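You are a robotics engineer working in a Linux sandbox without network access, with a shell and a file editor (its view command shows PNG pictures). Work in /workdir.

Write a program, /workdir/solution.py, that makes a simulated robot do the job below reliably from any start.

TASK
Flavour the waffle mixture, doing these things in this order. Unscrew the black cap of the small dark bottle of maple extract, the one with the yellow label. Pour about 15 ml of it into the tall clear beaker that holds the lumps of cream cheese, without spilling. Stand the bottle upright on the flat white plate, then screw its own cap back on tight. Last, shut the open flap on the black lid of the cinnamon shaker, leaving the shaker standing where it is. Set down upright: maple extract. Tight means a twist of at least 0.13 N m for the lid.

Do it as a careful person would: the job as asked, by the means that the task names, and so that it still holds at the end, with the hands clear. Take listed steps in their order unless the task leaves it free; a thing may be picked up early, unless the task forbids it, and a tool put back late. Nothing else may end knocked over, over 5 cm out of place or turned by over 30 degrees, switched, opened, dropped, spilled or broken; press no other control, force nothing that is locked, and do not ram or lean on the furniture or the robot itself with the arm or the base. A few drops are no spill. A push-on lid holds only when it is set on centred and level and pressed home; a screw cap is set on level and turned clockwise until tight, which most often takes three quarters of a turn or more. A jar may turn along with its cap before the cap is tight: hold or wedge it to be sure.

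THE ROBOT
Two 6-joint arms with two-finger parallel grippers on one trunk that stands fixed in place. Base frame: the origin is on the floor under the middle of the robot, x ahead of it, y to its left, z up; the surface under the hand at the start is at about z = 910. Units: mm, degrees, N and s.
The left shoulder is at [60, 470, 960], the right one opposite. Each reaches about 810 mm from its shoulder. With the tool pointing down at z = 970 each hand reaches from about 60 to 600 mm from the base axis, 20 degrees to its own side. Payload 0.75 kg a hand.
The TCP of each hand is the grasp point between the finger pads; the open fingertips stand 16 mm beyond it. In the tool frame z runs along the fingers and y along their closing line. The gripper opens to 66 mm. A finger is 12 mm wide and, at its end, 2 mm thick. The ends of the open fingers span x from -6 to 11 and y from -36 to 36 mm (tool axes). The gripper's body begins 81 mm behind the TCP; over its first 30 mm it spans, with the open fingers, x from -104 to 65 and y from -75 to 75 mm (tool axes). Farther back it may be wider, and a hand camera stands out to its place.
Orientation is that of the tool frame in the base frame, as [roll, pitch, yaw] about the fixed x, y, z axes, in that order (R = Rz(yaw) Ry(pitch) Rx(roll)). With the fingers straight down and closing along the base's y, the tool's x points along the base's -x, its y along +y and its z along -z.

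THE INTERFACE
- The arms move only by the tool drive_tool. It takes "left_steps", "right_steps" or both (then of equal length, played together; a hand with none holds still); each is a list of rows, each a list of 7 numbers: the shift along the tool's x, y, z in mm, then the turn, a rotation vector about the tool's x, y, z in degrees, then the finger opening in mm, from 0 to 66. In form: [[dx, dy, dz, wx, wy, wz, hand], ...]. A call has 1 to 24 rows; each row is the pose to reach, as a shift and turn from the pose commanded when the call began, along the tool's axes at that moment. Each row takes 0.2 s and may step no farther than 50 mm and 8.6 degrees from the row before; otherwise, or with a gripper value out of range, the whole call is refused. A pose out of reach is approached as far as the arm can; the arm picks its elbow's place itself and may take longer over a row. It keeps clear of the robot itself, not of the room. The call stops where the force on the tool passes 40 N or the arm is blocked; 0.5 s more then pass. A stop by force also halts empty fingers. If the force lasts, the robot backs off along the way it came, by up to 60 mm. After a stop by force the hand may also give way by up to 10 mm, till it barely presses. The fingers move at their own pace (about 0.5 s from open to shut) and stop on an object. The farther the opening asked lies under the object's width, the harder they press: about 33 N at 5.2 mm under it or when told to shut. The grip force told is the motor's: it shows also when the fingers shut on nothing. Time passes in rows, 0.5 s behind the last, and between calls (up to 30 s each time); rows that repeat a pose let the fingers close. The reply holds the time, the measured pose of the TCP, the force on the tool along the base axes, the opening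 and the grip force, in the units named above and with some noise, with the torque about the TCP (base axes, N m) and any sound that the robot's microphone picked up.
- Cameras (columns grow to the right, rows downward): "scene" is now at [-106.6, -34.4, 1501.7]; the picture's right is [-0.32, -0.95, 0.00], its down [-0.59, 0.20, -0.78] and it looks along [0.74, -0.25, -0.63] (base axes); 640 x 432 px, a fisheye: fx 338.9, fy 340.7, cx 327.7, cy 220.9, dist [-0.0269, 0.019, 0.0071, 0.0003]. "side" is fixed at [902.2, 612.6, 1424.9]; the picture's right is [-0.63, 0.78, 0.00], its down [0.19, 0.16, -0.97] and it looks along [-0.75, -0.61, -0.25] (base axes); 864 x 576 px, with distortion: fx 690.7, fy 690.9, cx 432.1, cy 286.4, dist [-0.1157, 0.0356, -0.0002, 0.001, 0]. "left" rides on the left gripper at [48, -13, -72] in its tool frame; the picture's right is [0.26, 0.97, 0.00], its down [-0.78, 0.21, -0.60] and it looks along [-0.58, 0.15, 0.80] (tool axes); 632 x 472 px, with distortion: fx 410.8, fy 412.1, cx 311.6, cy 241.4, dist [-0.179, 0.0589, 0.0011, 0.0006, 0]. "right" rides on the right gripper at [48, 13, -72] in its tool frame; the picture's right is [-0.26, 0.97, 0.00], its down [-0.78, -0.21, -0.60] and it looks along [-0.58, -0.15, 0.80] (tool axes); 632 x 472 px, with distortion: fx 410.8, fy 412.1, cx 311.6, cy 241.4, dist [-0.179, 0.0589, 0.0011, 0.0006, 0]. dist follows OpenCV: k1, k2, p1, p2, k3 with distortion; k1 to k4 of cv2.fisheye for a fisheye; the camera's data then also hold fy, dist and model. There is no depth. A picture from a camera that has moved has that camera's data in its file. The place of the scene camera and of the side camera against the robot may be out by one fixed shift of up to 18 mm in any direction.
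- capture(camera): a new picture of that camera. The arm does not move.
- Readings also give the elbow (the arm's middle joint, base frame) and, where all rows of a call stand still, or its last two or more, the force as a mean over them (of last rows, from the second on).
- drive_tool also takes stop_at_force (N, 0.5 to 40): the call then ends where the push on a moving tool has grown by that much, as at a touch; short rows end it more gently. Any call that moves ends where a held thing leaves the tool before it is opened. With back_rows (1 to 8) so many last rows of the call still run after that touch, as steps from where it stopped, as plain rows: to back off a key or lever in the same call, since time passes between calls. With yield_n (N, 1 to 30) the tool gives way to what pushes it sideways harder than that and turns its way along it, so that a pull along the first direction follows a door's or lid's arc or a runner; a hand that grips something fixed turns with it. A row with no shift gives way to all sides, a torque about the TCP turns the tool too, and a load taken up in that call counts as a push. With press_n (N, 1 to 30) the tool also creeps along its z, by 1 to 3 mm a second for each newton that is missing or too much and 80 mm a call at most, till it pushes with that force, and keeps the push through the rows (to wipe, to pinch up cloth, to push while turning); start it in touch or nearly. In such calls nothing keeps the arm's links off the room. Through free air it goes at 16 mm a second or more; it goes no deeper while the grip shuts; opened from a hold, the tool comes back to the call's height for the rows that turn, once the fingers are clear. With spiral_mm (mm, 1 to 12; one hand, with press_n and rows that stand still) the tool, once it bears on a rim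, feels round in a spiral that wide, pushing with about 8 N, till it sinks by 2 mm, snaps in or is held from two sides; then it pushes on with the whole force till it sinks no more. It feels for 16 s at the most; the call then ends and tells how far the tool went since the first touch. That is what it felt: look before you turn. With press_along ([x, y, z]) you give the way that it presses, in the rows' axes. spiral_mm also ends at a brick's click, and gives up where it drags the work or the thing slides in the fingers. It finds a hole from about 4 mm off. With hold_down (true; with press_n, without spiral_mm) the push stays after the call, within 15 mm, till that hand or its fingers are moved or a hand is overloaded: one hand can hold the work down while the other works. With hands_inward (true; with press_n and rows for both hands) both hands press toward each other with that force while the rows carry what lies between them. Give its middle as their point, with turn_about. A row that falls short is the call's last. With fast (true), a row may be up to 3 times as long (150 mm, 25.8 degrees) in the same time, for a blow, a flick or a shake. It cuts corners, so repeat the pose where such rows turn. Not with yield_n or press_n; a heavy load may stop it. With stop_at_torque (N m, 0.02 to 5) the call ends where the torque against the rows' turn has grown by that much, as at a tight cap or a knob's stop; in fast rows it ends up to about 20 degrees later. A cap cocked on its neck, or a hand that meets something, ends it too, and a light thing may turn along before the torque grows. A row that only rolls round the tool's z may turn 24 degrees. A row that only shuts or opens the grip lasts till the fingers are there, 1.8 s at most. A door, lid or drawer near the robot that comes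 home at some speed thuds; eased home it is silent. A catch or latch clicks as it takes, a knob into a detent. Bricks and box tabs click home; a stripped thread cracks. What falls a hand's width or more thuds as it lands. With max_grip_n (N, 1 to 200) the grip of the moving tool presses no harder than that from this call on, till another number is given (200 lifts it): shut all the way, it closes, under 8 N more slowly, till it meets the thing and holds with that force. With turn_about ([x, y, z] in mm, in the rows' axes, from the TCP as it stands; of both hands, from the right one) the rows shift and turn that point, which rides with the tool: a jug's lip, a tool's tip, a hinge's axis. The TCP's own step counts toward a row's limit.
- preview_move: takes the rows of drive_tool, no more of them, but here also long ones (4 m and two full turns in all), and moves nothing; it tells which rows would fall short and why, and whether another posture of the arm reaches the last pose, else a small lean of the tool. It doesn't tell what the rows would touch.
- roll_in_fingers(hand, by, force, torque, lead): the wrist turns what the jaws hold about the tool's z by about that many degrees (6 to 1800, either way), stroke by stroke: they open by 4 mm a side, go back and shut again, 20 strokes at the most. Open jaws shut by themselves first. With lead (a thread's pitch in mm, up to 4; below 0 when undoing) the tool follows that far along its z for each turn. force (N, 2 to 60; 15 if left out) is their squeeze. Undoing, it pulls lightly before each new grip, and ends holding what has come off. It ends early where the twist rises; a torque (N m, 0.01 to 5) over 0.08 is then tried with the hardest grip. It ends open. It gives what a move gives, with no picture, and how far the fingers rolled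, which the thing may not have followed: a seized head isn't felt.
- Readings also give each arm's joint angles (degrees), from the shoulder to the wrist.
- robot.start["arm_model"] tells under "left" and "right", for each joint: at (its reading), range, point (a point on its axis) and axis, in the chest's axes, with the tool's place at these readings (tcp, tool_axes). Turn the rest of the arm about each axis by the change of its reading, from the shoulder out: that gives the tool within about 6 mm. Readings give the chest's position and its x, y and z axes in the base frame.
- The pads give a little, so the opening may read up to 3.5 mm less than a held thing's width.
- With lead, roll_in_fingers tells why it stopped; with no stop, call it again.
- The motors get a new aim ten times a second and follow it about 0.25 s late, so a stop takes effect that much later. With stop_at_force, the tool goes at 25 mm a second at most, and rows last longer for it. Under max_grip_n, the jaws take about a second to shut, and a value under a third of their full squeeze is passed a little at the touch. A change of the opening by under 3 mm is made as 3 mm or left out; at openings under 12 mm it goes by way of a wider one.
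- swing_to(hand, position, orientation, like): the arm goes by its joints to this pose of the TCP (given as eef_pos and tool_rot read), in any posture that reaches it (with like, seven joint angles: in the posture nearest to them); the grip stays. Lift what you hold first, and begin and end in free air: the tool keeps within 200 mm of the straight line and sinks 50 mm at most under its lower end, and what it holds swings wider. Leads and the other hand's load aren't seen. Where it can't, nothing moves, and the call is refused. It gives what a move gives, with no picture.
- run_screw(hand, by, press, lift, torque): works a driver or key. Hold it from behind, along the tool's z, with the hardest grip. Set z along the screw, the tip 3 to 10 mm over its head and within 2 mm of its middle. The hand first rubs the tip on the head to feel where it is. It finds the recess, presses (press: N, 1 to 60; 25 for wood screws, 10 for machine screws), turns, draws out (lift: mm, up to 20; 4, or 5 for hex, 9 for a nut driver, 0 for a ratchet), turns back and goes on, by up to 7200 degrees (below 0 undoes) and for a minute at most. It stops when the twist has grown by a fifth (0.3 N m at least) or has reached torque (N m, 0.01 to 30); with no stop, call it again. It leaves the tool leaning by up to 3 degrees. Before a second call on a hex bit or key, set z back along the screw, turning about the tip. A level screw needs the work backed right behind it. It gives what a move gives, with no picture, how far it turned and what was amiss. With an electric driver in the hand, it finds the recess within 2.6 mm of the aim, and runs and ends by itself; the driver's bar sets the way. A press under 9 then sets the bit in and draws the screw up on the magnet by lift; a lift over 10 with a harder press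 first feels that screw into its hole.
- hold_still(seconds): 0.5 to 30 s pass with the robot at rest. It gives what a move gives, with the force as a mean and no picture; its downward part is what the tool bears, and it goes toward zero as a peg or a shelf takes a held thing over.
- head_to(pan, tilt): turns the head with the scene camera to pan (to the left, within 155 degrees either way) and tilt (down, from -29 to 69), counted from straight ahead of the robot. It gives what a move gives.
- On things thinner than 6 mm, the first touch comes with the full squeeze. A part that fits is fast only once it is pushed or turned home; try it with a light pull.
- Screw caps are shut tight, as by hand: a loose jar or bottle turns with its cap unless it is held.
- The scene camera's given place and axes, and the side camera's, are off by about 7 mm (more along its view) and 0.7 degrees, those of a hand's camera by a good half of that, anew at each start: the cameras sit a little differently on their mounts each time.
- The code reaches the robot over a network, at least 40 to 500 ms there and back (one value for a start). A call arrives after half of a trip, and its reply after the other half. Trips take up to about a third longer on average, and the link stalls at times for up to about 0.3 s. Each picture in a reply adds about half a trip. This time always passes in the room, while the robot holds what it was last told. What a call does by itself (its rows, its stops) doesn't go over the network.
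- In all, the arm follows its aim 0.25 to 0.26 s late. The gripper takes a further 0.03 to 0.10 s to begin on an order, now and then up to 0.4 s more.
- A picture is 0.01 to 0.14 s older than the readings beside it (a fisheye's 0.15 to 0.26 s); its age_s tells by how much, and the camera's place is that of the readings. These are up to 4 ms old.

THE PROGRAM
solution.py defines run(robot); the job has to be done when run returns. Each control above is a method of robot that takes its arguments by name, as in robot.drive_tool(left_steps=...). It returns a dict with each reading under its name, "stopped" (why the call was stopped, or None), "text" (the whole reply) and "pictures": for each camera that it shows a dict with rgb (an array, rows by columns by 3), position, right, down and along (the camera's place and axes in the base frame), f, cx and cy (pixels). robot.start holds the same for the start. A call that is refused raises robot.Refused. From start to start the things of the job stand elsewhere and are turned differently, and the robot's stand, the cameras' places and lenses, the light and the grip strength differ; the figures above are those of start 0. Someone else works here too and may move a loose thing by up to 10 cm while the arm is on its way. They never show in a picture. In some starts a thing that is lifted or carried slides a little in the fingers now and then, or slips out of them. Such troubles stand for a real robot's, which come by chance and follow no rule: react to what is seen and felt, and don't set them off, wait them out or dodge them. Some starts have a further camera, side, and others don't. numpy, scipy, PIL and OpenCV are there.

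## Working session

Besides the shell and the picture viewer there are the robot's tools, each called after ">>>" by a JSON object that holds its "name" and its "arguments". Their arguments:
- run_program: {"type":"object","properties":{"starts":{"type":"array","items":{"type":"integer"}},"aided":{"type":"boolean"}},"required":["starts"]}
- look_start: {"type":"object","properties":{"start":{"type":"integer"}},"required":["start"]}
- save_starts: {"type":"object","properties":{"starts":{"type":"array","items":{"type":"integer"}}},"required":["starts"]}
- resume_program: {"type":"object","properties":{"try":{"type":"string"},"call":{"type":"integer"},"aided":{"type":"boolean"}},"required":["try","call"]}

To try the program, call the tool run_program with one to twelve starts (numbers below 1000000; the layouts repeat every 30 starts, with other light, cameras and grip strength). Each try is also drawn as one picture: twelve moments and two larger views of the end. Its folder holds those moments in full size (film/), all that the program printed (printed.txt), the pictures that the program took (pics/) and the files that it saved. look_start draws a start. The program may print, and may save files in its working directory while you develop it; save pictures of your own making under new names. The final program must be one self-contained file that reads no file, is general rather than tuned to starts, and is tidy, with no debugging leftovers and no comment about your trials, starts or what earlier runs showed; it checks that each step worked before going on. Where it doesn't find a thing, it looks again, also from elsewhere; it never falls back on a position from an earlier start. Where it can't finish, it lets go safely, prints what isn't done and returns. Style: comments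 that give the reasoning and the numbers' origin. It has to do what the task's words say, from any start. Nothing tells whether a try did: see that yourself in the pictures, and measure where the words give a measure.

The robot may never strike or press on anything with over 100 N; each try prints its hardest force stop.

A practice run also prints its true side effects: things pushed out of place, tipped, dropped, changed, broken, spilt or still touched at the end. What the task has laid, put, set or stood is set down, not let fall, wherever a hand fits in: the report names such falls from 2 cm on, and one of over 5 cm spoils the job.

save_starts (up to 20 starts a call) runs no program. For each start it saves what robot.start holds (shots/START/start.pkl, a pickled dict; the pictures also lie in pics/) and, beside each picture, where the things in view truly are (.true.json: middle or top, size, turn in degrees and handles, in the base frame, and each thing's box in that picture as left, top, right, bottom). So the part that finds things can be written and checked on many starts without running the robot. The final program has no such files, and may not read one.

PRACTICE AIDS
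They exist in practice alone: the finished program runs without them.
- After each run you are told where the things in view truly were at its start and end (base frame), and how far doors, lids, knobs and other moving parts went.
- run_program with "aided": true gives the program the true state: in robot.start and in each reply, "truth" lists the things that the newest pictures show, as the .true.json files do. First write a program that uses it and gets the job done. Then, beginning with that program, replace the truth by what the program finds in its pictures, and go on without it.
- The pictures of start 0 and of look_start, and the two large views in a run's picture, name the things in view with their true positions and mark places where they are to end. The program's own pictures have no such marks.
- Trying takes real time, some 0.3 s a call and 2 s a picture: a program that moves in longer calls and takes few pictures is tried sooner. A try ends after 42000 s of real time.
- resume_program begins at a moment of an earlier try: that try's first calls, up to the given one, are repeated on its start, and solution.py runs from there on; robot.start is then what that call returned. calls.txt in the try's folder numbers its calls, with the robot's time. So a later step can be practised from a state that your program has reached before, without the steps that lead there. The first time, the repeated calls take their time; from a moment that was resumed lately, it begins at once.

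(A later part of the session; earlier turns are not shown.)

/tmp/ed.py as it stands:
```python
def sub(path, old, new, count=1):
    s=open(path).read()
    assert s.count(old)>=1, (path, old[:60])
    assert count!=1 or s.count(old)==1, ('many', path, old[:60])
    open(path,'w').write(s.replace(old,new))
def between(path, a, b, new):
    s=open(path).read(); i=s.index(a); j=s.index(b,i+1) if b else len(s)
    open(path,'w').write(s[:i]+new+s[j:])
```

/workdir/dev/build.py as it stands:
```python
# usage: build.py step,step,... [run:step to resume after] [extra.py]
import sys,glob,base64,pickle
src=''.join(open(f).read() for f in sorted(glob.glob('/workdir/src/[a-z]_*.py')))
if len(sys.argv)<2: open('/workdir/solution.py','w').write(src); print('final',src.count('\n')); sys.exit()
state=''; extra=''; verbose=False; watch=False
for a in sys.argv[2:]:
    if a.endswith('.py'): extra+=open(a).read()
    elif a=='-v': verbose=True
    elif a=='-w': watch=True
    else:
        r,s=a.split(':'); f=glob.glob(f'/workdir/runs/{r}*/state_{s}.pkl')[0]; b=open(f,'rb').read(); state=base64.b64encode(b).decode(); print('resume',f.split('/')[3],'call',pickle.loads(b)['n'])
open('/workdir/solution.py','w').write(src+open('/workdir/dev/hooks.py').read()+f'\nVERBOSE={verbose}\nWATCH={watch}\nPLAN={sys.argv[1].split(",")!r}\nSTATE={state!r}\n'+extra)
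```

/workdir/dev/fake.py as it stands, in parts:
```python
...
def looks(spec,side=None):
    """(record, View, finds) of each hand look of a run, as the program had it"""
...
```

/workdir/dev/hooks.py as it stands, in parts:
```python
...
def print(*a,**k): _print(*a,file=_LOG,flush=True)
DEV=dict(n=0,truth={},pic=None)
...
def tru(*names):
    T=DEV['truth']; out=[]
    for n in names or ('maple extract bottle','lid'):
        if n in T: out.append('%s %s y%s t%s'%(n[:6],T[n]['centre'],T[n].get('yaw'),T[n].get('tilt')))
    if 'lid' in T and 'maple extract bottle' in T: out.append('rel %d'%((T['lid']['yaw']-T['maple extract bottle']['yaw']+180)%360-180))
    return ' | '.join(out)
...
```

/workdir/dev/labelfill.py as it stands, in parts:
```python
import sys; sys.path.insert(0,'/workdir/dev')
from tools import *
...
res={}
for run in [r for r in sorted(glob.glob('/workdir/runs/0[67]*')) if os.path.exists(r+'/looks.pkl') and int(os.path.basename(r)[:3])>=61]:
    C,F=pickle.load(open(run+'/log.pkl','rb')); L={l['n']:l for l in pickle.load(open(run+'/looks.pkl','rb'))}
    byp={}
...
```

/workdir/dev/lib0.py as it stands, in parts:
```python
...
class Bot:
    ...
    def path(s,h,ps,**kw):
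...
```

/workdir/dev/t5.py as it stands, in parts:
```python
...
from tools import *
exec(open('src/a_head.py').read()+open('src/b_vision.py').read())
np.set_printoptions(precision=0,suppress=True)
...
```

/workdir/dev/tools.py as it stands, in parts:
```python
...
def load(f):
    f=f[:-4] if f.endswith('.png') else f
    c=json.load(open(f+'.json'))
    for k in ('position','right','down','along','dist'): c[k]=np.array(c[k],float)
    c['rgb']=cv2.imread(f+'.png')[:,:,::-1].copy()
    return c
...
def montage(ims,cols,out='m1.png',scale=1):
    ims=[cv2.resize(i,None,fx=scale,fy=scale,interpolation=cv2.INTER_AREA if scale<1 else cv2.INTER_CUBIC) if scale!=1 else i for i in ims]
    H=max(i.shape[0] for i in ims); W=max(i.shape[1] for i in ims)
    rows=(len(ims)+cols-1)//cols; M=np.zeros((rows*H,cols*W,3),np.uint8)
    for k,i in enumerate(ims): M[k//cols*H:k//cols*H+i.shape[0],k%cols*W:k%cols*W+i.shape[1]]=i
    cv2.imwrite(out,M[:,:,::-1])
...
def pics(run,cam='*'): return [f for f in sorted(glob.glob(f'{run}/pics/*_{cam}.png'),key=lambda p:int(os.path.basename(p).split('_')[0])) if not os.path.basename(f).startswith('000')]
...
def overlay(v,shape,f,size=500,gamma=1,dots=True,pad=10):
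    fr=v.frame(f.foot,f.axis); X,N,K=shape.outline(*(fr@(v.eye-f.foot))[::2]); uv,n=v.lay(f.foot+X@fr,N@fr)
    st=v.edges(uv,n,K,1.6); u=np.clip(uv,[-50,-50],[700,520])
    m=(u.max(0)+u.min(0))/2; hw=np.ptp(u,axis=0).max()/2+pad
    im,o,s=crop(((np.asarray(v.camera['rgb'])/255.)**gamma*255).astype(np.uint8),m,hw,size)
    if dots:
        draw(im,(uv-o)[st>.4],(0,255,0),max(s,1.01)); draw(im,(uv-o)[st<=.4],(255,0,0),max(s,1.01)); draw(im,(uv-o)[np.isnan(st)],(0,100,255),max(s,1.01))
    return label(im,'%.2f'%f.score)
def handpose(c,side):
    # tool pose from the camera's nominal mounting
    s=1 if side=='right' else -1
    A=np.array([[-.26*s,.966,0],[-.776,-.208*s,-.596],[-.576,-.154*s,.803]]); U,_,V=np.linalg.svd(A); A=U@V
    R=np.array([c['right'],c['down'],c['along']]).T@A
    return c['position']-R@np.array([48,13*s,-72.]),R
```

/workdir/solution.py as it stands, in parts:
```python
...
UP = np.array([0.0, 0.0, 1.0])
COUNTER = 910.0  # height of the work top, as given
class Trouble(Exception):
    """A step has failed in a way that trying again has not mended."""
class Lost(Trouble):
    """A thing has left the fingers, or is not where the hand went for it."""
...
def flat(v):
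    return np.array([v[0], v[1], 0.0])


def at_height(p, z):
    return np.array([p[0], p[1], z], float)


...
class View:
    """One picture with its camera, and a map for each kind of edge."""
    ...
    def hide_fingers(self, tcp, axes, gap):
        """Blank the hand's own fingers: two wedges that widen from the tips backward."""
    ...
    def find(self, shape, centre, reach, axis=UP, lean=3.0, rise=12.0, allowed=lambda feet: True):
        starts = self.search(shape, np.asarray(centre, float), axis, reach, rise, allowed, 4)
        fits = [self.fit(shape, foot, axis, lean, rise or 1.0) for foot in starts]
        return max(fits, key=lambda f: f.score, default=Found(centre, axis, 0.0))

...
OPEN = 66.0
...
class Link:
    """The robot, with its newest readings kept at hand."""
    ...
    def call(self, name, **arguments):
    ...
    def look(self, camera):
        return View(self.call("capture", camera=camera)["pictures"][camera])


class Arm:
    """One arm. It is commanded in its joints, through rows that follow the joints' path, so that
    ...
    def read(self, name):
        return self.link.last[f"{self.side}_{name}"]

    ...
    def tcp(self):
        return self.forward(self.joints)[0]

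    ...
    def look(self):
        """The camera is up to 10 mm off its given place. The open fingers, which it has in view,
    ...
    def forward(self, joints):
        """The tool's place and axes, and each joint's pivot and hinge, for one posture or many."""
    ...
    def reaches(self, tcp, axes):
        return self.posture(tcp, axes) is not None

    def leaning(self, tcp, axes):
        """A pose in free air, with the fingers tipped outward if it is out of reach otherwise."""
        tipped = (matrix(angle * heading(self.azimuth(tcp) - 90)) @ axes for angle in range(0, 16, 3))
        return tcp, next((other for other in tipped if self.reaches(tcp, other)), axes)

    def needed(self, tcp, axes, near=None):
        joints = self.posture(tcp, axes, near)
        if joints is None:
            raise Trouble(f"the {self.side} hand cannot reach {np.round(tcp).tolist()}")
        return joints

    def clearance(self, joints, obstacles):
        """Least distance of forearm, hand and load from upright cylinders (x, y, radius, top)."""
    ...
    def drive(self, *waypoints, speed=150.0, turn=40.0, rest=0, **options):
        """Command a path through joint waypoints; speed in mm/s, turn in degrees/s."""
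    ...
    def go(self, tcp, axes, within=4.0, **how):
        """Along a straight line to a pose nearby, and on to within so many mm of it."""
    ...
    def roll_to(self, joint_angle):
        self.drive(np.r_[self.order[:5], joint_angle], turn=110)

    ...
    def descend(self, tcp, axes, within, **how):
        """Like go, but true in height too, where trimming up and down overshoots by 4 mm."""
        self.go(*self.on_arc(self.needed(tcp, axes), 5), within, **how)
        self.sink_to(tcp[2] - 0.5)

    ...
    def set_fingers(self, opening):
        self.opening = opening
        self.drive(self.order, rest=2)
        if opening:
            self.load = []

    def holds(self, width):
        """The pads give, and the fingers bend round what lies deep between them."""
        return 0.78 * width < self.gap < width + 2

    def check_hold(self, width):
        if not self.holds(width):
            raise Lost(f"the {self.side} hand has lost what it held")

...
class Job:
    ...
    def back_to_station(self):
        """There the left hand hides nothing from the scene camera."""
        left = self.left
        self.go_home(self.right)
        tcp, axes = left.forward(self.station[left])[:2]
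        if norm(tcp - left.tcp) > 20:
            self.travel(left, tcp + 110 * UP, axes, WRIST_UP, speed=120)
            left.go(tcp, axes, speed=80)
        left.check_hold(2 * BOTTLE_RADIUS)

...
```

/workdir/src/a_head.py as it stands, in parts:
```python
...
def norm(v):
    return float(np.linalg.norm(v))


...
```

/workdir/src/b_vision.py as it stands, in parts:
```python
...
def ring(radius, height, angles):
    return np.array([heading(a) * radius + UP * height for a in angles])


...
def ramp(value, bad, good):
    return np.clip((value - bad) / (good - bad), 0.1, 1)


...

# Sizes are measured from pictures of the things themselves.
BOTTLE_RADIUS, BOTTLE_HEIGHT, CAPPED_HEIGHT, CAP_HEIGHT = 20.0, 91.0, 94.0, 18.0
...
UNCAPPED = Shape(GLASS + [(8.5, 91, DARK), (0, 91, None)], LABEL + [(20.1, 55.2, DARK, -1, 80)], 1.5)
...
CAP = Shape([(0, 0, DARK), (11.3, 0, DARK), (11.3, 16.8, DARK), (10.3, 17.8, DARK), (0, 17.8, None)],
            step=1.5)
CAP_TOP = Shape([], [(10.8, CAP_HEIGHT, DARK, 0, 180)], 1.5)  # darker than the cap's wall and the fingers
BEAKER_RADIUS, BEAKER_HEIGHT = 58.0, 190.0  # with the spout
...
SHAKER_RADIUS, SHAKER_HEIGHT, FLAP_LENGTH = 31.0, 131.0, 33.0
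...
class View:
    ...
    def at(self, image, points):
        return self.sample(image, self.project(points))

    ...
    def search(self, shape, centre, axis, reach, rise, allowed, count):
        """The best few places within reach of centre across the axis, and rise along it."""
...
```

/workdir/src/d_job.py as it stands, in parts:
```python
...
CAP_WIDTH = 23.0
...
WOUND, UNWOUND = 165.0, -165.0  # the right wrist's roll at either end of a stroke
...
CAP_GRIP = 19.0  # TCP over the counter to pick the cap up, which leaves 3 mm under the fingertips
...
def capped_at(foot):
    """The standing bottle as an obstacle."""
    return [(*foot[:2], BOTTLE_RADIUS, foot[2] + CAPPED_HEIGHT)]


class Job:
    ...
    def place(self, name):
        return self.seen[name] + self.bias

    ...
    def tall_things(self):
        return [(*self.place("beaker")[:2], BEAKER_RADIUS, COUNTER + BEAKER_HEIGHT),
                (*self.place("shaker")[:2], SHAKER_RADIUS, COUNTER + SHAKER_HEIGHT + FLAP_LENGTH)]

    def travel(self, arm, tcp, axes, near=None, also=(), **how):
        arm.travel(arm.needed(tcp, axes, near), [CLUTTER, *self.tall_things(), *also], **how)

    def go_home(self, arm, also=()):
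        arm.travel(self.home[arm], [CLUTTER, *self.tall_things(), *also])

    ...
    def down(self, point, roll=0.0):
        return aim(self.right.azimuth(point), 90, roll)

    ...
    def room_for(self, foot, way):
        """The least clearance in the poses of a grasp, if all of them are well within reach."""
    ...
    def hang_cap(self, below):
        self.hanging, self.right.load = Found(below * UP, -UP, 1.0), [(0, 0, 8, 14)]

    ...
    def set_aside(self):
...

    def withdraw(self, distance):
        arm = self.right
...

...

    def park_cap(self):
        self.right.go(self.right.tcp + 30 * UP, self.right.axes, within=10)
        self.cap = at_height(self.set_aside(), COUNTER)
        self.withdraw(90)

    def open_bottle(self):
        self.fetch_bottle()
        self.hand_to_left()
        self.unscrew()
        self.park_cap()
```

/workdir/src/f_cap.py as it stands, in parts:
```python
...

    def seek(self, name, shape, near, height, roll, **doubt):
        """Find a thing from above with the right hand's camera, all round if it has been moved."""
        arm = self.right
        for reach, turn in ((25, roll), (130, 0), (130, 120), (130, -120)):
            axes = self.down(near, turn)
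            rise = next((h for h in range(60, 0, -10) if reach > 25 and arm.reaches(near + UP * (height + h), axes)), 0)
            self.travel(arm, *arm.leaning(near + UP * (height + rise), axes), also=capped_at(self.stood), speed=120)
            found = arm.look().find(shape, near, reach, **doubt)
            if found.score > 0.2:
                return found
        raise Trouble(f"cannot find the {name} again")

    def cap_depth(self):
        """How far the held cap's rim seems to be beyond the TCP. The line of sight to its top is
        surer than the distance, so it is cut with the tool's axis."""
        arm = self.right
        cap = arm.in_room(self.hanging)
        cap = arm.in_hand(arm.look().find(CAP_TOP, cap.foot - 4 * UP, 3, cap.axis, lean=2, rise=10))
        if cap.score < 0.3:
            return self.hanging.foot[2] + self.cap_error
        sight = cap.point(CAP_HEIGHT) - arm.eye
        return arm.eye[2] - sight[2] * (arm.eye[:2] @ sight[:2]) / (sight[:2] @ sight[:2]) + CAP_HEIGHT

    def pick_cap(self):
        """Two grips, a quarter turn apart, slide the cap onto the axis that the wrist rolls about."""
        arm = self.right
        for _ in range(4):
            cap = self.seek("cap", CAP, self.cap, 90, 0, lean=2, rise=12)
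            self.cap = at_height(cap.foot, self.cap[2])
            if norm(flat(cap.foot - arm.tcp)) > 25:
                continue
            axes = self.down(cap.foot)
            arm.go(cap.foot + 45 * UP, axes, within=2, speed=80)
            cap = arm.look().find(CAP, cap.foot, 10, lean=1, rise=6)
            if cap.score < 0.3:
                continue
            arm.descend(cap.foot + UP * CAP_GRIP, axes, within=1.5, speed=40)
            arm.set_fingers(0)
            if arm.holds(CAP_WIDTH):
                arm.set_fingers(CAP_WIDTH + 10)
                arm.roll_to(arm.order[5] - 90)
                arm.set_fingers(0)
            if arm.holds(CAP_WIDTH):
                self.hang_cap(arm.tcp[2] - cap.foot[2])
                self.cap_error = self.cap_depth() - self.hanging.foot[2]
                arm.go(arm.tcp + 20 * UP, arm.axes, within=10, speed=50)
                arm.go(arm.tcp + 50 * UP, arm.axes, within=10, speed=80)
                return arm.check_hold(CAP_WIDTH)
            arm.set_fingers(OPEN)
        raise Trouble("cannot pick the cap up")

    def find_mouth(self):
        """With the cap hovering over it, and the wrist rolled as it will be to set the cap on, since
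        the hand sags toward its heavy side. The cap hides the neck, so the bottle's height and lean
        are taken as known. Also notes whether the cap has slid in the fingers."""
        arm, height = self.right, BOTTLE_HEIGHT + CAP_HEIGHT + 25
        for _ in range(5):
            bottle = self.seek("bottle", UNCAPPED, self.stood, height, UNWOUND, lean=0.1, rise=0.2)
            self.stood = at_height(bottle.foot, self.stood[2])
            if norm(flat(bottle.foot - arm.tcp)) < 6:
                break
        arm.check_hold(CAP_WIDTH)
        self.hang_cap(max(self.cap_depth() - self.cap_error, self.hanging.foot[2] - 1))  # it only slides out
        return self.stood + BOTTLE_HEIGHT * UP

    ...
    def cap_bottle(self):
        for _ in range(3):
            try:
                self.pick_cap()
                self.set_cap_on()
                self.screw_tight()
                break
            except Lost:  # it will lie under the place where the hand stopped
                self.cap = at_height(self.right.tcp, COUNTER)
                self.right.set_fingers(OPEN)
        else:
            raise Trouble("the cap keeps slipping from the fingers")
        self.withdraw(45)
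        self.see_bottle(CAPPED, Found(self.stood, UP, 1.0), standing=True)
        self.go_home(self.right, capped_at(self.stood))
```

```bash
cd /workdir; ls dev; for i in 4 5 8 12 14; do echo "--- x$i"; cat dev/x$i.py; done; cat /tmp/ed.py
```

```text
bk.py
build.py
calls.py
common.py
dose.py
e1.py
e10.py
e11.py
e12.py
e13.py
e2.py
e3.py
e4.py
e5.py
e6.py
e7.py
e8.py
e9.py
fake.py
fit0.py
flapstat.py
grasps.py
hooks.py
kin0.py
labelfill.py
leftsee.py
lh.py
lib0.py
link0.py
lowers.py
lowers2.py
lowers3.py
mont.py
notes.txt
ov.py
pourpics.py
pressstat.py
rel.py
sc_eval.py
sc_eval2.py
sc_feat.py
sc_feat2.py
scpour.py
scr.sh
strokes.py
sum.py
t1.py
t10.py
t11.py
t12.py
t13.py
t14.py
t15.py
t16.py
t17.py
t18.py
t19.py
t2.py
t20.py
t21.py
t22.py
t23.py
t24.py
t25.py
t26.py
t27.py
t28.py
t29.py
t3.py
t30.py
t31.py
t4.py
t40.py
t5.py
t6.py
t7.py
t8.py
t9.py
tools.py
tri.py
x1.py
x10.py
x11.py
x12.py
x13.py
x14.py
x2.py
x3.py
x4.py
x5.py
x6.py
x7.py
x8.py
x9.py
--- x4
def finish(job):
    job.withdraw(45); job.see_bottle(CAPPED,Found(job.stood,UP,1.0),True); job.go_home(job.right,capped_at(job.stood))
def fetch_cap(job): job.pick_cap(); job.set_cap_on()
def capshot(job):
    a=job.right; v=a.look(); b=a.in_room(job.hanging); f=a.in_hand(v.find(CAP,b.foot-4*UP,5,lean=3,rise=10)); print('cap in hand',f.foot,f.axis*57.3,'believed',job.hanging.foot,tru())
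def t(job): job.link.look('scene'); print(tru()); show(job.right)
def prep(job):
    job.link.call("head_to", pan=HEAD[0], tilt=HEAD[1]); job.link.call("hold_still", seconds=0.5); job.survey(*THINGS)
_ll=Job.look_at_lid
def _ll2(self):
    r=_ll(self); print('   lid',r[0],'forward %.0f size %.2f'%(bearing(r[1]),norm(r[1])),'pitch %.0f'%math.degrees(math.asin(-r[2][2,2])),[(k,t['centre']) for k,t in DEV['truth'].items() if 'flap' in k or 'shaker cap' in k]); return r
Job.look_at_lid=_ll2
def relook(job): job.look_at_lid()

_hc=Job.hang_cap
def _hc2(self,b): _hc(self,b); print('   hang_cap %.1f'%b)
Job.hang_cap=_hc2
_hb=Job.hand_back
def _hb2(self): _hb(self); print('   handed back',DEV['n'],DEV['t'],self.right.tcp,tru())
Job.hand_back=_hb2
_tip=Job.tip
def _tip2(self,d): t=_time.time(); _tip(self,d); print('   tip',DEV['n'],'t',DEV['t'],'tilt %.1f'%self.tilt(),'real %d'%(_time.time()-t),tru('maple extract bottle'))
Job.tip=_tip2
_at=View.at
def _at2(self,im,P):
    r=_at(self,im,P)
    if P.shape==(96,131,3):
        if 'empty' not in DEV or DEV['empty'][0] is not P: DEV['empty']=(P,r)
        else:
            e=DEV['empty'][1]; b=.25*(r<.55*e).sum(0)[np.isfinite(e).all(0)]; print('      band',DEV['n'],np.percentile(b,[10,25,50,75]),'mean %.1f'%b.mean(),'seen %.2f'%np.isfinite(e).all(0).mean())
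    return r
View.at=_at2

_sd=Job.set_down
def _sd2(self,*a):
    r=_sd(self,*a); print('   stood',r); return r
Job.set_down=_sd2
_co=Job.centre_on
def _co2(self,shape,b,grip,standing=False):
    n=DEV['n']; t=self.right.tcp; r=_co(self,shape,b,grip,standing); s=self.right.in_hand(r)
    print('   centred',SHAPES[id(shape)],'calls',DEV['n']-n,'moved',self.right.tcp-t,'miss',s.point(grip),'lean',s.axis[:2]*57.3,'sc %.2f'%r.score); return r
Job.centre_on=_co2
_fm=Job.find_mouth
def _fm2(self):
    s=self.stood; r=_fm(self); DEV['mouth']=r; print('   mouth moved',(self.stood-s)@self.down(s,UNWOUND)); return r
Job.find_mouth=_fm2
_cd=Job.cap_depth
def _cd2(self):
    r=_cd(self); print('   seen_depth %.1f'%r); return r
Job.cap_depth=_cd2
_sc=Job.set_cap_on
def _sc2(self):
    _sc(self); print('   seated depth %.1f'%(self.right.tcp[2]-self.stood[2]-79)); self.link.look('scene'); print('== set_cap_on',DEV['n'],tru()); print('   mouth err',((self.right.tcp-DEV['mouth'])@self.right.axes)[:2])
Job.set_cap_on=_sc2

def trace(job):
    c=Link.call
    def _t(self,name,**kw):
        r=c(self,name,**kw)
        if 'clock' in r: print('    ~',DEV['n'],'L',job.left.tcp,job.left.axes[:,0]*57.3,'R',job.right.tcp,job.right.gap,tru('maple extract bottle'))
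        return r
    Link.call=_t
    s=Arm.set_fingers
    def _s(self,o):
        if o==0: self.link.look('right'); self.link.look('left')
        s(self,o)
    Arm.set_fingers=_s

_lal=Job.look_at_load
def _lal2(self):
    r=_lal(self); print('   load slid %.1f'%r,self.hanging.foot,self.hanging.axis*57.3,tru('maple extract bottle')); return r
Job.look_at_load=_lal2
_cg=Job.choose_grasp
def _cg2(self,*a):
    t=_time.process_time(); r=_cg(self,*a); print('   way',r,'cpu %.1f'%(_time.process_time()-t),'bias',self.bias); return r
Job.choose_grasp=_cg2
--- x5

def dump(job):
    left=job.left
    if left.tcp[0]>250:
        job.go_home(job.right)
        left.travel(left.needed(left.forward(job.station[left])[0]+UP*110,left.forward(job.station[left])[1],WRIST_UP),[CLUTTER,*job.tall_things()])
    else: left.go(left.tcp+110*UP,left.axes,within=10)
    o=left.order
    left.drive(left.order+left.rolled(160),turn=60); job.link.call('hold_still',seconds=6)
    left.drive(o,turn=60)
--- x8

_fl=View.find_lying
def _fl2(self,shape,c,reach):
    t=_time.process_time(); f=_fl(self,shape,c,reach); FINDS.append((DEV['pic'],'CAPPED',c,f.foot,f.axis,f.score))
    print('   lying',DEV['pic'],'%.2f'%f.score,f.point(47),'d',f.point(47)-c,'az %.0f up %.0f'%(bearing(f.axis),f.axis[2]*57.3),'cpu %.0f'%(_time.process_time()-t),tru()); return f
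View.find_lying=_fl2
--- x12

_pu=Arm.push
def _pu2(self,more,roll=0.,**k):
    r=_pu(self,more,roll,**k)
    if more>9.5: show(self,'push %d'%more); print([l for l in self.link.last['text'].split('\n') if 'so far' in l])
    return r
Arm.push=_pu2
def deaf(job):
    class S(set):
        def __contains__(s,x): return False
    job.link.heard=S()
    job.shut_flap()
--- x14

_ss=Job.screw_stroke
def _ss2(self,f,prove):
    r=_ss(self,f,prove); self.link.look('right'); print('== stroke %.1f'%f,r,tru(),tru('side plate')); return r
Job.screw_stroke=_ss2
_pu3=Arm.push
def _pu4(self,more,roll=0.,**k):
    if k: self.link.look('right'); print('   before nip',tru())
    r=_pu3(self,more,roll,**k); print('      P %.1f'%self.pressing()); return r
Arm.push=_pu4
def sub(path, old, new, count=1):
    s=open(path).read()
    assert s.count(old)>=1, (path, old[:60])
    assert count!=1 or s.count(old)==1, ('many', path, old[:60])
    open(path,'w').write(s.replace(old,new))
def between(path, a, b, new):
    s=open(path).read(); i=s.index(a); j=s.index(b,i+1) if b else len(s)
    open(path,'w').write(s[:i]+new+s[j:])
```

```bash
cd /workdir; python3 - <<'E'
import glob,re,collections
c=collections.defaultdict(list)
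for f in sorted(glob.glob('runs/*/log.txt')):
    if int(f.split('/')[1][:3])<46: continue
    step='start'; last=''
    for l in open(f):
        if l.startswith('=='): step=l.split()[1]
        if 'fingers 0' in l: last=re.search(r'gap ([\d.]+)',l).group(1)
        if 'STOP' in l and 'left the tool' in l: c[step,'cap' if last and float(last)<28 else 'body'].append(f.split('/')[1].replace('_start','s')+':'+l.split()[1])
for k,v in c.items(): print(k,len(v),' '.join(v))
E
python3 - <<'E'
import cv2,numpy as np
im=cv2.imread('/workdir/runs/076_start168/pics/108_scene.png'); print(im.shape)
f=cv2.imread('/workdir/runs/076_start168/film.png')
a=cv2.resize(f[720:810,970:1090],None,fx=6,fy=6,interpolation=cv2.INTER_CUBIC)
b=cv2.resize(im[160:250,400:520],None,fx=6,fy=6,interpolation=cv2.INTER_CUBIC)
cv2.imwrite('/workdir/m1.png',np.hstack([a,b]))
E
```

```text
('start', 'body') 19 046s8:19 048s39:50 052s65:15 055s74:60 059s101:18 059s79:21 059s91:61 060s72:39 061s105:50 061s98:24 064s128:52 066s151:28 066s151:46 067s150:22 067s153:21 067s153:49 070s138:16 075s51:15 075s54:19
(432, 640, 3)
```

View /workdir/m1.png

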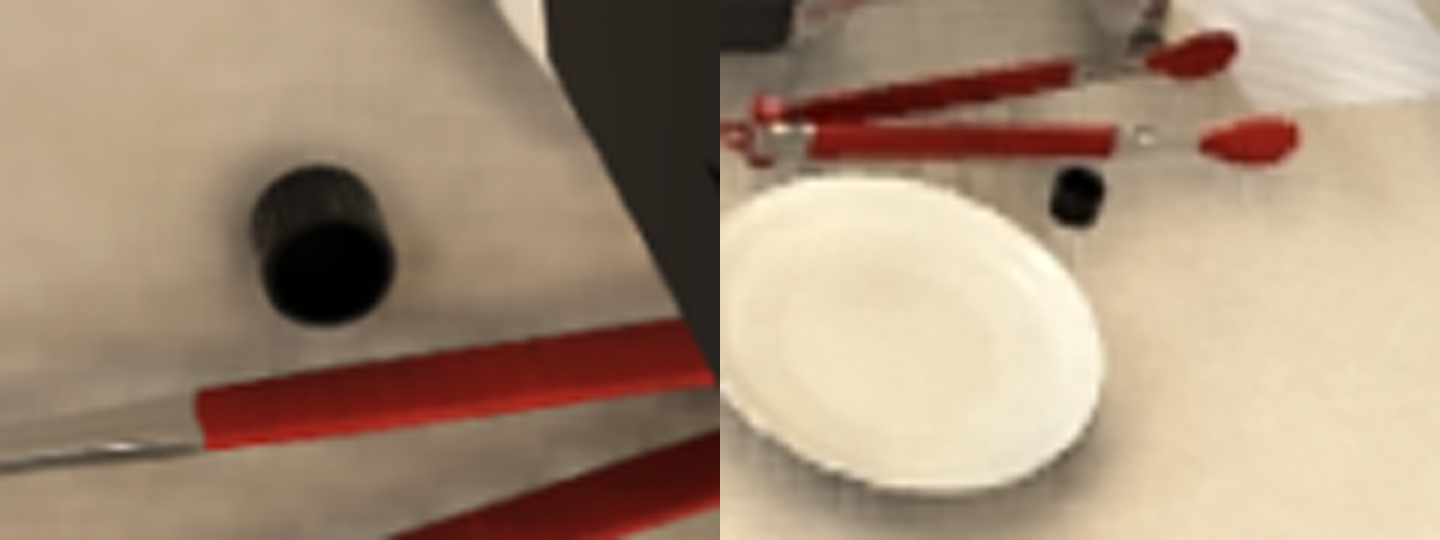

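```bash
cd /workdir; cat dev/tools.py | head -60; python3 - <<'E'
import glob,re,numpy as np
a=[]
for f in sorted(glob.glob('runs/*/log.txt')):
    if int(f.split('/')[1][:3])<58: continue
    for l in open(f):
        m=re.search(r"find \((\d+), 'right'\) CAP ([\d.]+) \[(.*?)\] d \[(.*?)\]",l)
        if m: a.append((float(m.group(2)),np.linalg.norm([float(x) for x in m.group(4).split()][:2]),f.split('/')[1],m.group(1)))
s=np.array([x[0] for x in a]); print(len(s),np.percentile(s,[0,1,5,25,50,75]))
print(sorted(a)[:6]); print(sorted(a,key=lambda x:-x[1])[:6])
E
```

```text
import json,glob,os,cv2,numpy as np,pickle
def load(f):
    f=f[:-4] if f.endswith('.png') else f
    c=json.load(open(f+'.json'))
    for k in ('position','right','down','along','dist'): c[k]=np.array(c[k],float)
    c['rgb']=cv2.imread(f+'.png')[:,:,::-1].copy()
    return c
def proj(c,P):
    P=np.atleast_2d(P)-c['position']; x,y,z=P@c['right'],P@c['down'],P@c['along']
    k=c['dist']
    if c['model']=='fisheye':
        r=np.hypot(x,y); t=np.arctan2(r,z); d=t*(1+k[0]*t**2+k[1]*t**4+k[2]*t**6+k[3]*t**8)/np.maximum(r,1e-9); a,b=x*d,y*d
    else:
        x,y=x/z,y/z; r=x*x+y*y; g=1+k[0]*r+k[1]*r*r+k[4]*r**3
        a=x*g+2*k[2]*x*y+k[3]*(r+2*x*x); b=y*g+k[2]*(r+2*y*y)+2*k[3]*x*y
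    return np.stack([c['f']*a+c['cx'],c['fy']*b+c['cy']],-1)
def circle(c,r,n=48):
    t=np.linspace(0,2*np.pi,n); return np.array(c)+r*np.stack([np.cos(t),np.sin(t),0*t],1)
def draw(im,uv,col=(0,255,0),s=1):
    for p in uv:
        if np.all(np.abs(p)<5000): cv2.circle(im,(int(round((p[0]+.5)*s-.5)),int(round((p[1]+.5)*s-.5))),1 if s>1 else 0,col,-1)
def montage(ims,cols,out='m1.png',scale=1):
    ims=[cv2.resize(i,None,fx=scale,fy=scale,interpolation=cv2.INTER_AREA if scale<1 else cv2.INTER_CUBIC) if scale!=1 else i for i in ims]
    H=max(i.shape[0] for i in ims); W=max(i.shape[1] for i in ims)
    rows=(len(ims)+cols-1)//cols; M=np.zeros((rows*H,cols*W,3),np.uint8)
    for k,i in enumerate(ims): M[k//cols*H:k//cols*H+i.shape[0],k%cols*W:k%cols*W+i.shape[1]]=i
    cv2.imwrite(out,M[:,:,::-1])
def lastrun(k=-1): return sorted(glob.glob('/workdir/runs/*'),key=lambda p:int(os.path.basename(p).split('_')[0]))[k]
def pics(run,cam='*'): return [f for f in sorted(glob.glob(f'{run}/pics/*_{cam}.png'),key=lambda p:int(os.path.basename(p).split('_')[0])) if not os.path.basename(f).startswith('000')]
def label(im,t):
    im=im.copy(); cv2.putText(im,str(t),(4,16),0,.55,(0,0,0),3); cv2.putText(im,str(t),(4,16),0,.55,(255,255,0),1); return im
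def truths(s):
    T={}
    for f in glob.glob(f'/workdir/shots/{s}/pics/*.true.json'):
        for t in json.load(open(f))['things']: T[t['name']]=t
    return T
def crop(im,m,hw,size,hh=None):
    hh=hh or hw; s=size/2/hw; o=np.array(m)-[hw,hh]
    return cv2.warpAffine(im,np.array([[s,0,(.5-o[0])*s-.5],[0,s,(.5-o[1])*s-.5]]),(size,int(size*hh/hw)),flags=cv2.INTER_CUBIC),o,s
def overlay(v,shape,f,size=500,gamma=1,dots=True,pad=10):
    fr=v.frame(f.foot,f.axis); X,N,K=shape.outline(*(fr@(v.eye-f.foot))[::2]); uv,n=v.lay(f.foot+X@fr,N@fr)
    st=v.edges(uv,n,K,1.6); u=np.clip(uv,[-50,-50],[700,520])
    m=(u.max(0)+u.min(0))/2; hw=np.ptp(u,axis=0).max()/2+pad
    im,o,s=crop(((np.asarray(v.camera['rgb'])/255.)**gamma*255).astype(np.uint8),m,hw,size)
    if dots:
        draw(im,(uv-o)[st>.4],(0,255,0),max(s,1.01)); draw(im,(uv-o)[st<=.4],(255,0,0),max(s,1.01)); draw(im,(uv-o)[np.isnan(st)],(0,100,255),max(s,1.01))
    return label(im,'%.2f'%f.score)
def handpose(c,side):
    # tool pose from the camera's nominal mounting
    s=1 if side=='right' else -1
    A=np.array([[-.26*s,.966,0],[-.776,-.208*s,-.596],[-.576,-.154*s,.803]]); U,_,V=np.linalg.svd(A); A=U@V
    R=np.array([c['right'],c['down'],c['along']]).T@A
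    return c['position']-R@np.array([48,13*s,-72.]),R
168 [0.71 0.72 0.74 0.76 0.78 0.8 ]
[(0.71, np.float64(0.28284271247461906), '058_start49', '211'), (0.72, np.float64(0.8), '075_start58', '226'), (0.72, np.float64(1.4142135623730951), '059_start97', '171'), (0.72, np.float64(1.5297058540778354), '072_start24', '192'), (0.73, np.float64(0.28284271247461906), '070_start133', '192'), (0.73, np.float64(1.0295630140987), '065_start127', '184')]
[(0.8, np.float64(16.13071604114337), '064_start130', '231'), (0.8, np.float64(14.675149062275313), '058_start69', '231'), (0.77, np.float64(14.401388821915754), '061_start99', '219'), (0.78, np.float64(13.82931668593933), '059_start79', '286'), (0.79, np.float64(13.322537295875737), '070_start134', '188'), (0.8, np.float64(12.442266674525184), '067_start154', '190')]
```

```bash
cd /workdir; cat > dev/t41.py <<'E'
import sys; sys.path[:0]=['/workdir/dev','/workdir']
from tools import *
import solution as S, time
out=[]
for run in sorted(glob.glob('/workdir/runs/076_*'))[:12]:
    for f in pics(run,'right'):
        c=load(f); tcp,R=handpose(c,'right')
        if R[2,2]>-.97 or tcp[0]<250 or not 985<tcp[2]<1070: continue
        v=S.View(c); v.hide_fingers(tcp,R,66)
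        t=time.time(); g=v.find(S.CAP,S.at_height(tcp,910),130,lean=2,rise=12)
        out.append((g.score,f[14:],overlay(v,S.CAP,g,200,pad=25),time.time()-t))
        if sum(run in '/workdir/runs/'+o[1] for o in out)>=4: break
out.sort(key=lambda o:-o[0])
print([round(o[0],2) for o in out],out[0][3])
montage([o[2] for o in out[:48]],8,'/workdir/m1.png')
E
python3 dev/t41.py
```

```text
[0.63, 0.57, 0.56, 0.54, 0.53, 0.52, 0.52, 0.5, 0.5, 0.49, 0.45, 0.44, 0.44, 0.42, 0.42, 0.42, 0.41, 0.41, 0.4, 0.4, 0.4, 0.4, 0.39, 0.38, 0.38, 0.37, 0.37, 0.37, 0.36, 0.36, 0.36, 0.35, 0.35, 0.35, 0.34, 0.34, 0.32, 0.32, 0.32, 0.31, 0.31, 0.3, 0.29, 0.29, 0.28, 0.28, 0.26] 1.1243913173675537
```

View /workdir/m1.png

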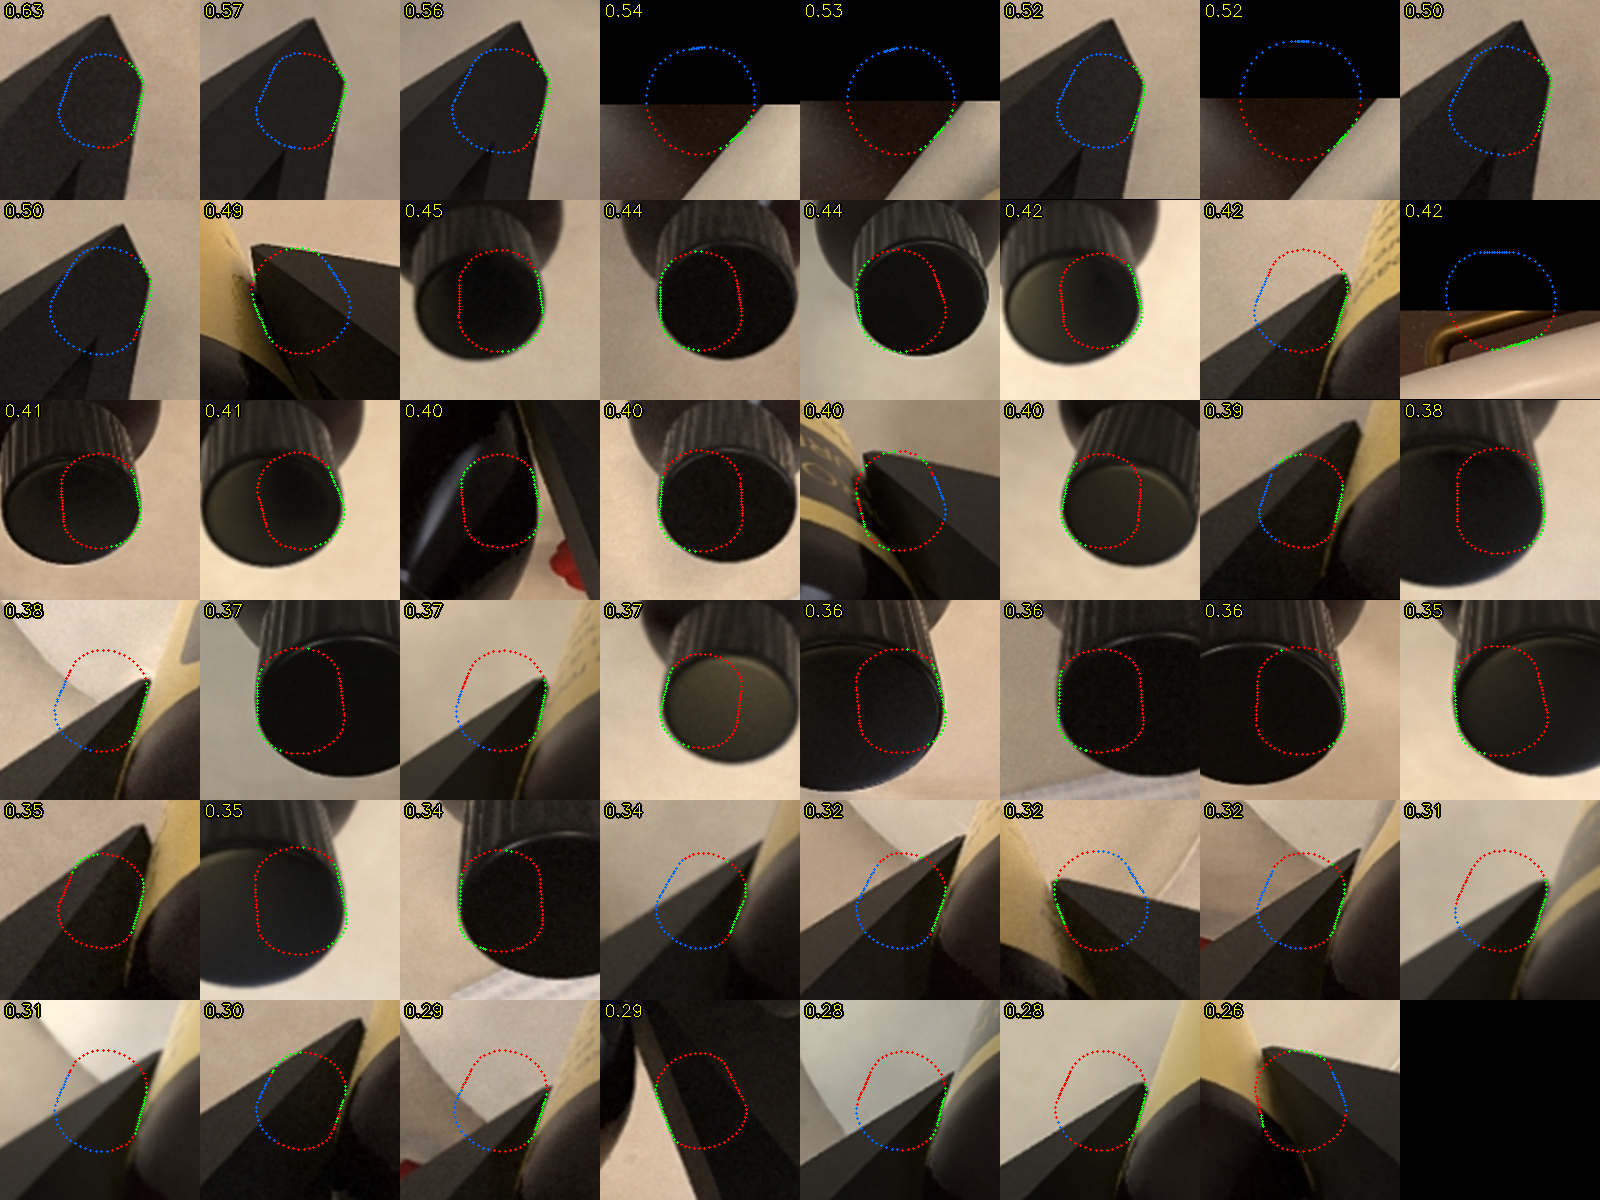

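```bash
cd /workdir; rm -rf src_bak_1530; cp -r src src_bak_1530; cat > /tmp/e1.py <<'E'
exec(open('/tmp/ed.py').read())
sub('src/b_vision.py','''# Sizes are measured from pictures of the things themselves.''','''def pale_all_round(view, place):
    """A fingertip or the counter's edge has half of the cap's outline, but goes on beyond it."""
    return ramp((view.at(view.light, place(ring(24, 9, range(0, 360, 20)))) > 0.3).mean(-1), 0.4, 0.7)


# Sizes are measured from pictures of the things themselves.''')
sub('src/b_vision.py','''            step=1.5)
CAP_TOP''','''            step=1.5, filling=pale_all_round)
CAP_TOP''')
sub('src/d_job.py','''        return [(*self.place("beaker")[:2], BEAKER_RADIUS, COUNTER + BEAKER_HEIGHT),
                (*self.place("shaker")[:2], SHAKER_RADIUS, COUNTER + SHAKER_HEIGHT + FLAP_LENGTH)]
''','''        return [(*self.place("beaker")[:2], BEAKER_RADIUS, COUNTER + BEAKER_HEIGHT),
                (*self.place("shaker")[:2], SHAKER_RADIUS, COUNTER + SHAKER_HEIGHT + FLAP_LENGTH),
                *([] if self.stood is None else capped_at(self.stood))]
''')
between('src/d_job.py','    def park_cap(self):','    def open_bottle','''    def park_cap(self):
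        try:
            self.right.go(self.right.tcp + 30 * UP, self.right.axes, within=10)
            self.set_cap_aside()
        except Lost:
            self.recover_cap()

    def set_cap_aside(self):
        self.cap = at_height(self.set_aside(), COUNTER)
        self.withdraw(90)

''')
between('src/f_cap.py','    def seek(self','    def cap_depth','''    def seek(self, name, shape, least, near, height, roll, **doubt):
        """Find a thing from above with the right hand's camera, all round if it is not where it was."""
        arm = self.right
        for reach, turn in ((25, roll), (130, 0), (130, 120), (130, -120)):
            axes = self.down(near, turn)
            rise = next((h for h in range(60, 0, -10) if reach > 25 and arm.reaches(near + UP * (height + h), axes)), 0)
            lookout = arm.leaning(near + UP * (height + rise), axes)
            if arm.clearance(arm.needed(*lookout), self.tall_things()) < 0:
                continue
            self.travel(arm, *lookout, speed=120)
            view = arm.look()
            found = view.find(shape, near, reach, **doubt)
            if found.score > least:
                return found, view
        raise Trouble(f"cannot find the {name} again")

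    def see_cap(self):
        """The cap, with the hand over it, and the picture that shows it."""
        for _ in range(4):
            cap, view = self.seek("cap", CAP, 0.5, self.cap, 90, 0, lean=2, rise=12)
            self.cap = at_height(cap.foot, COUNTER)
            if norm(flat(cap.foot - self.right.tcp)) < 25:
                return cap, view
        raise Trouble("the cap's place keeps changing")

    def grip_cap(self, cap, roll):
        """Gives the cap as last seen, if the fingers have closed on it."""
        arm, axes = self.right, self.down(cap.foot, roll)
        arm.go(cap.foot + 45 * UP, axes, within=2, speed=80)
        cap = arm.look().find(CAP, cap.foot, 10, lean=1, rise=6)
        if cap.score < 0.3:
            return None
        arm.set_fingers(CAP_WIDTH + 12)
        arm.descend(cap.foot + UP * CAP_GRIP, axes, within=1.5, speed=40)
        arm.set_fingers(0)
        return cap if arm.holds(CAP_WIDTH) else None

    def lift_cap(self):
        arm = self.right
        arm.go(arm.tcp + 20 * UP, arm.axes, within=10, speed=50)
        arm.go(arm.tcp + 50 * UP, arm.axes, within=10, speed=80)
        arm.check_hold(CAP_WIDTH)

    def barest_roll(self, cap, view):
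        """The roll that keeps the hand off tall things and has plain, pale ground under the fingertips."""
        tips = np.array([(x, side * y, 0) for x in range(-8, 14, 3) for side in (-1, 1) for y in range(19, 29, 3)])
        rolls = [roll for roll in range(-165, 166, 15) if self.room_for(cap.foot, (90, 0, roll, CAP_GRIP)) > 5]
        if not rolls:
            raise Trouble("no room or reach to take the cap")
        light = [view.at(view.light, cap.foot + tips @ self.down(cap.foot, roll).T) for roll in rolls]
        return rolls[np.argmax(np.percentile(np.nan_to_num(light, nan=0.6), 10, axis=1) - np.abs(rolls) / 2000)]

    def recover_cap(self):
        """A cap that has slipped out lies under the place where the hand stopped, maybe on the plate
        or close to other things. It is taken to the bare spot."""
        arm = self.right
        for _ in range(3):
            self.cap = at_height(arm.tcp, COUNTER)
            arm.set_fingers(OPEN)
            cap, view = self.see_cap()
            with contextlib.suppress(Lost):
                if cap := self.grip_cap(cap, self.barest_roll(cap, view)):
                    self.hang_cap(arm.tcp[2] - cap.foot[2])
                    self.lift_cap()
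                    return self.set_cap_aside()
        raise Trouble("cannot get hold of the dropped cap")

''')
between('src/f_cap.py','    def pick_cap(self):','    def find_mouth','''    def pick_cap(self):
        """Two grips, a quarter turn apart, slide the cap onto the axis that the wrist rolls about."""
        arm = self.right
        cap = self.see_cap()[0]
        if norm(flat(cap.foot - self.spot)) > 50 or not (cap := self.grip_cap(cap, 0)):
            raise Lost("the cap is not where it was set down")
        arm.set_fingers(CAP_WIDTH + 10)
        arm.roll_to(arm.order[5] - 90)
        arm.set_fingers(0)
        arm.check_hold(CAP_WIDTH)
        self.hang_cap(arm.tcp[2] - cap.foot[2])
        self.cap_error = self.cap_depth() - self.hanging.foot[2]
        self.lift_cap()

''')
sub('src/f_cap.py','''bottle = self.seek("bottle", UNCAPPED, self.stood, height, UNWOUND, lean=0.1, rise=0.2)''','''bottle = self.seek("bottle", UNCAPPED, 0.2, self.stood, height, UNWOUND, lean=0.1, rise=0.2)[0]''')
sub('src/f_cap.py','''            except Lost:  # it will lie under the place where the hand stopped
                self.cap = at_height(self.right.tcp, COUNTER)
                self.right.set_fingers(OPEN)
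''','''            except Lost:
                self.recover_cap()
''')
sub('src/f_cap.py','self.go_home(self.right, capped_at(self.stood))','self.go_home(self.right)')
E
python3 /tmp/e1.py; cat > dev/x15.py <<'E'

def slip(job):
    arm=job.right; mv=Arm.move; rng=np.random.default_rng(int(abs(job.seen['plate'][0])*1000))
    if norm(job.seen['plate'][:2]-[379,-323])<22 and job.seen['bottle'][0]<300: return
    def _m(self,*w,**k):
        P=np.array([self.joints,*w]); path=np.concatenate([np.linspace(a,b,20) for a,b in zip(P,P[1:])]); T=self.forward(path)[0]
        if self is not arm or norm(T[-1]-T[0])<100 or self.gap>30 or not self.load: return mv(self,*w,**k)
        Arm.move=mv
        i=rng.choice(np.where((T[:,0]>320)&(np.linalg.norm(T-T[0],axis=1)>90))[0]); j=max(0,int(np.where(np.linalg.norm(T[:i]-T[i],axis=1)>85)[0].max()))
        lead=self.order-self.joints
        self.drive(*(x+lead for x in (*w[:j//20],path[j])),speed=120)
        c=Link.call
        def _o(s,name,**kw):
            for r in kw['right_steps'][-2:]: r[6]=32
            return c(s,name,**kw)
        Link.call=_o; self.drive(path[i]+lead,speed=120); Link.call=c
        self.opening=32; self.link.call('hold_still',seconds=1); self.link.look('scene'); print('SLIP',DEV['n'],self.tcp,tru('lid'))
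        raise Lost('test')
    Arm.move=_m
_br=Job.barest_roll
def _br2(self,*a):
    r=_br(self,*a); print('   barest',r,tru('lid')); return r
Job.barest_roll=_br2
_rc=Job.recover_cap
def _rc2(self):
    print('RECOVER',DEV['n'],self.right.tcp); _rc(self); self.link.look('right'); print('RECOVERED',DEV['n'],self.cap,tru('lid'))
Job.recover_cap=_rc2
E
sed -i 's/job.go_home(job.right,capped_at(job.stood))/job.go_home(job.right)/' dev/x4.py
python3 dev/build.py; python3 dev/t41.py; cat > dev/t42.py <<'E'
import sys; sys.path[:0]=['/workdir/dev','/workdir']
from tools import *
import solution as S
sc=[]
for run in sorted(glob.glob('/workdir/runs/07[05]_*')):
    C,F=pickle.load(open(run+'/log.pkl','rb')); L={l['n']:l for l in pickle.load(open(run+'/looks.pkl','rb'))}
    caps=[c[0] for c in C if c[1]=='capture']
    for (n,cam),sh,cen,foot,ax,s in F:
        if sh!='CAP': continue
        l=L[n]; f=min(pics(run,'right'),key=lambda f:np.linalg.norm(json.load(open(f[:-4]+'.json'))['position']-l['pos']))
        v=S.View(load(f)); v.eye,v.axes=l['eye'],l['vaxes']; v.hide_fingers(l['tcp'],l['axes'],l['gap'])
        g=v.find(S.CAP,cen,130 if l['tcp'][2]>980 else 10,lean=2,rise=12); sc.append((round(g.score,2),round(s,2),int(l['tcp'][2]),round(S.norm(g.foot-foot),1)))
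print(sorted(sc)[:12],max(x[3] for x in sc),len(sc))
E
python3 dev/t42.py
```

```text
final 1779
[0.44, 0.41, 0.4, 0.4, 0.39, 0.37, 0.36, 0.34, 0.33, 0.29, 0.29, 0.29, 0.28, 0.28, 0.28, 0.28, 0.27, 0.27, 0.27, 0.26, 0.26, 0.26, 0.25, 0.25, 0.24, 0.23, 0.23, 0.21, 0.21, 0.2, 0.2, 0.2, 0.2, 0.2, 0.2, 0.19, 0.19, 0.17, 0.17, 0.14, 0.14, 0.14, 0.13, 0.09, 0.09, 0.09, 0.06] 1.530627727508545
[(0.72, 0.72, 954, 0.1), (0.73, 0.73, 954, 0.1), (0.74, 0.74, 952, 0.2), (0.74, 0.74, 956, 0.2), (0.75, 0.73, 957, 0.1), (0.75, 0.74, 954, 0.1), (0.75, 0.75, 953, 0.1), (0.75, 0.75, 953, 0.2), (0.75, 0.75, 955, 0.1), (0.76, 0.75, 954, 0.1), (0.76, 0.76, 952, 0.2), (0.76, 0.76, 952, 0.2)] 0.8 48
```

```bash
cd /workdir; python3 dev/build.py fetch_bottle,hand_to_left,unscrew,slip,park_cap dev/x4.py dev/x8.py dev/x15.py; python3 -c "import solution"
```

```text
(no output)
```

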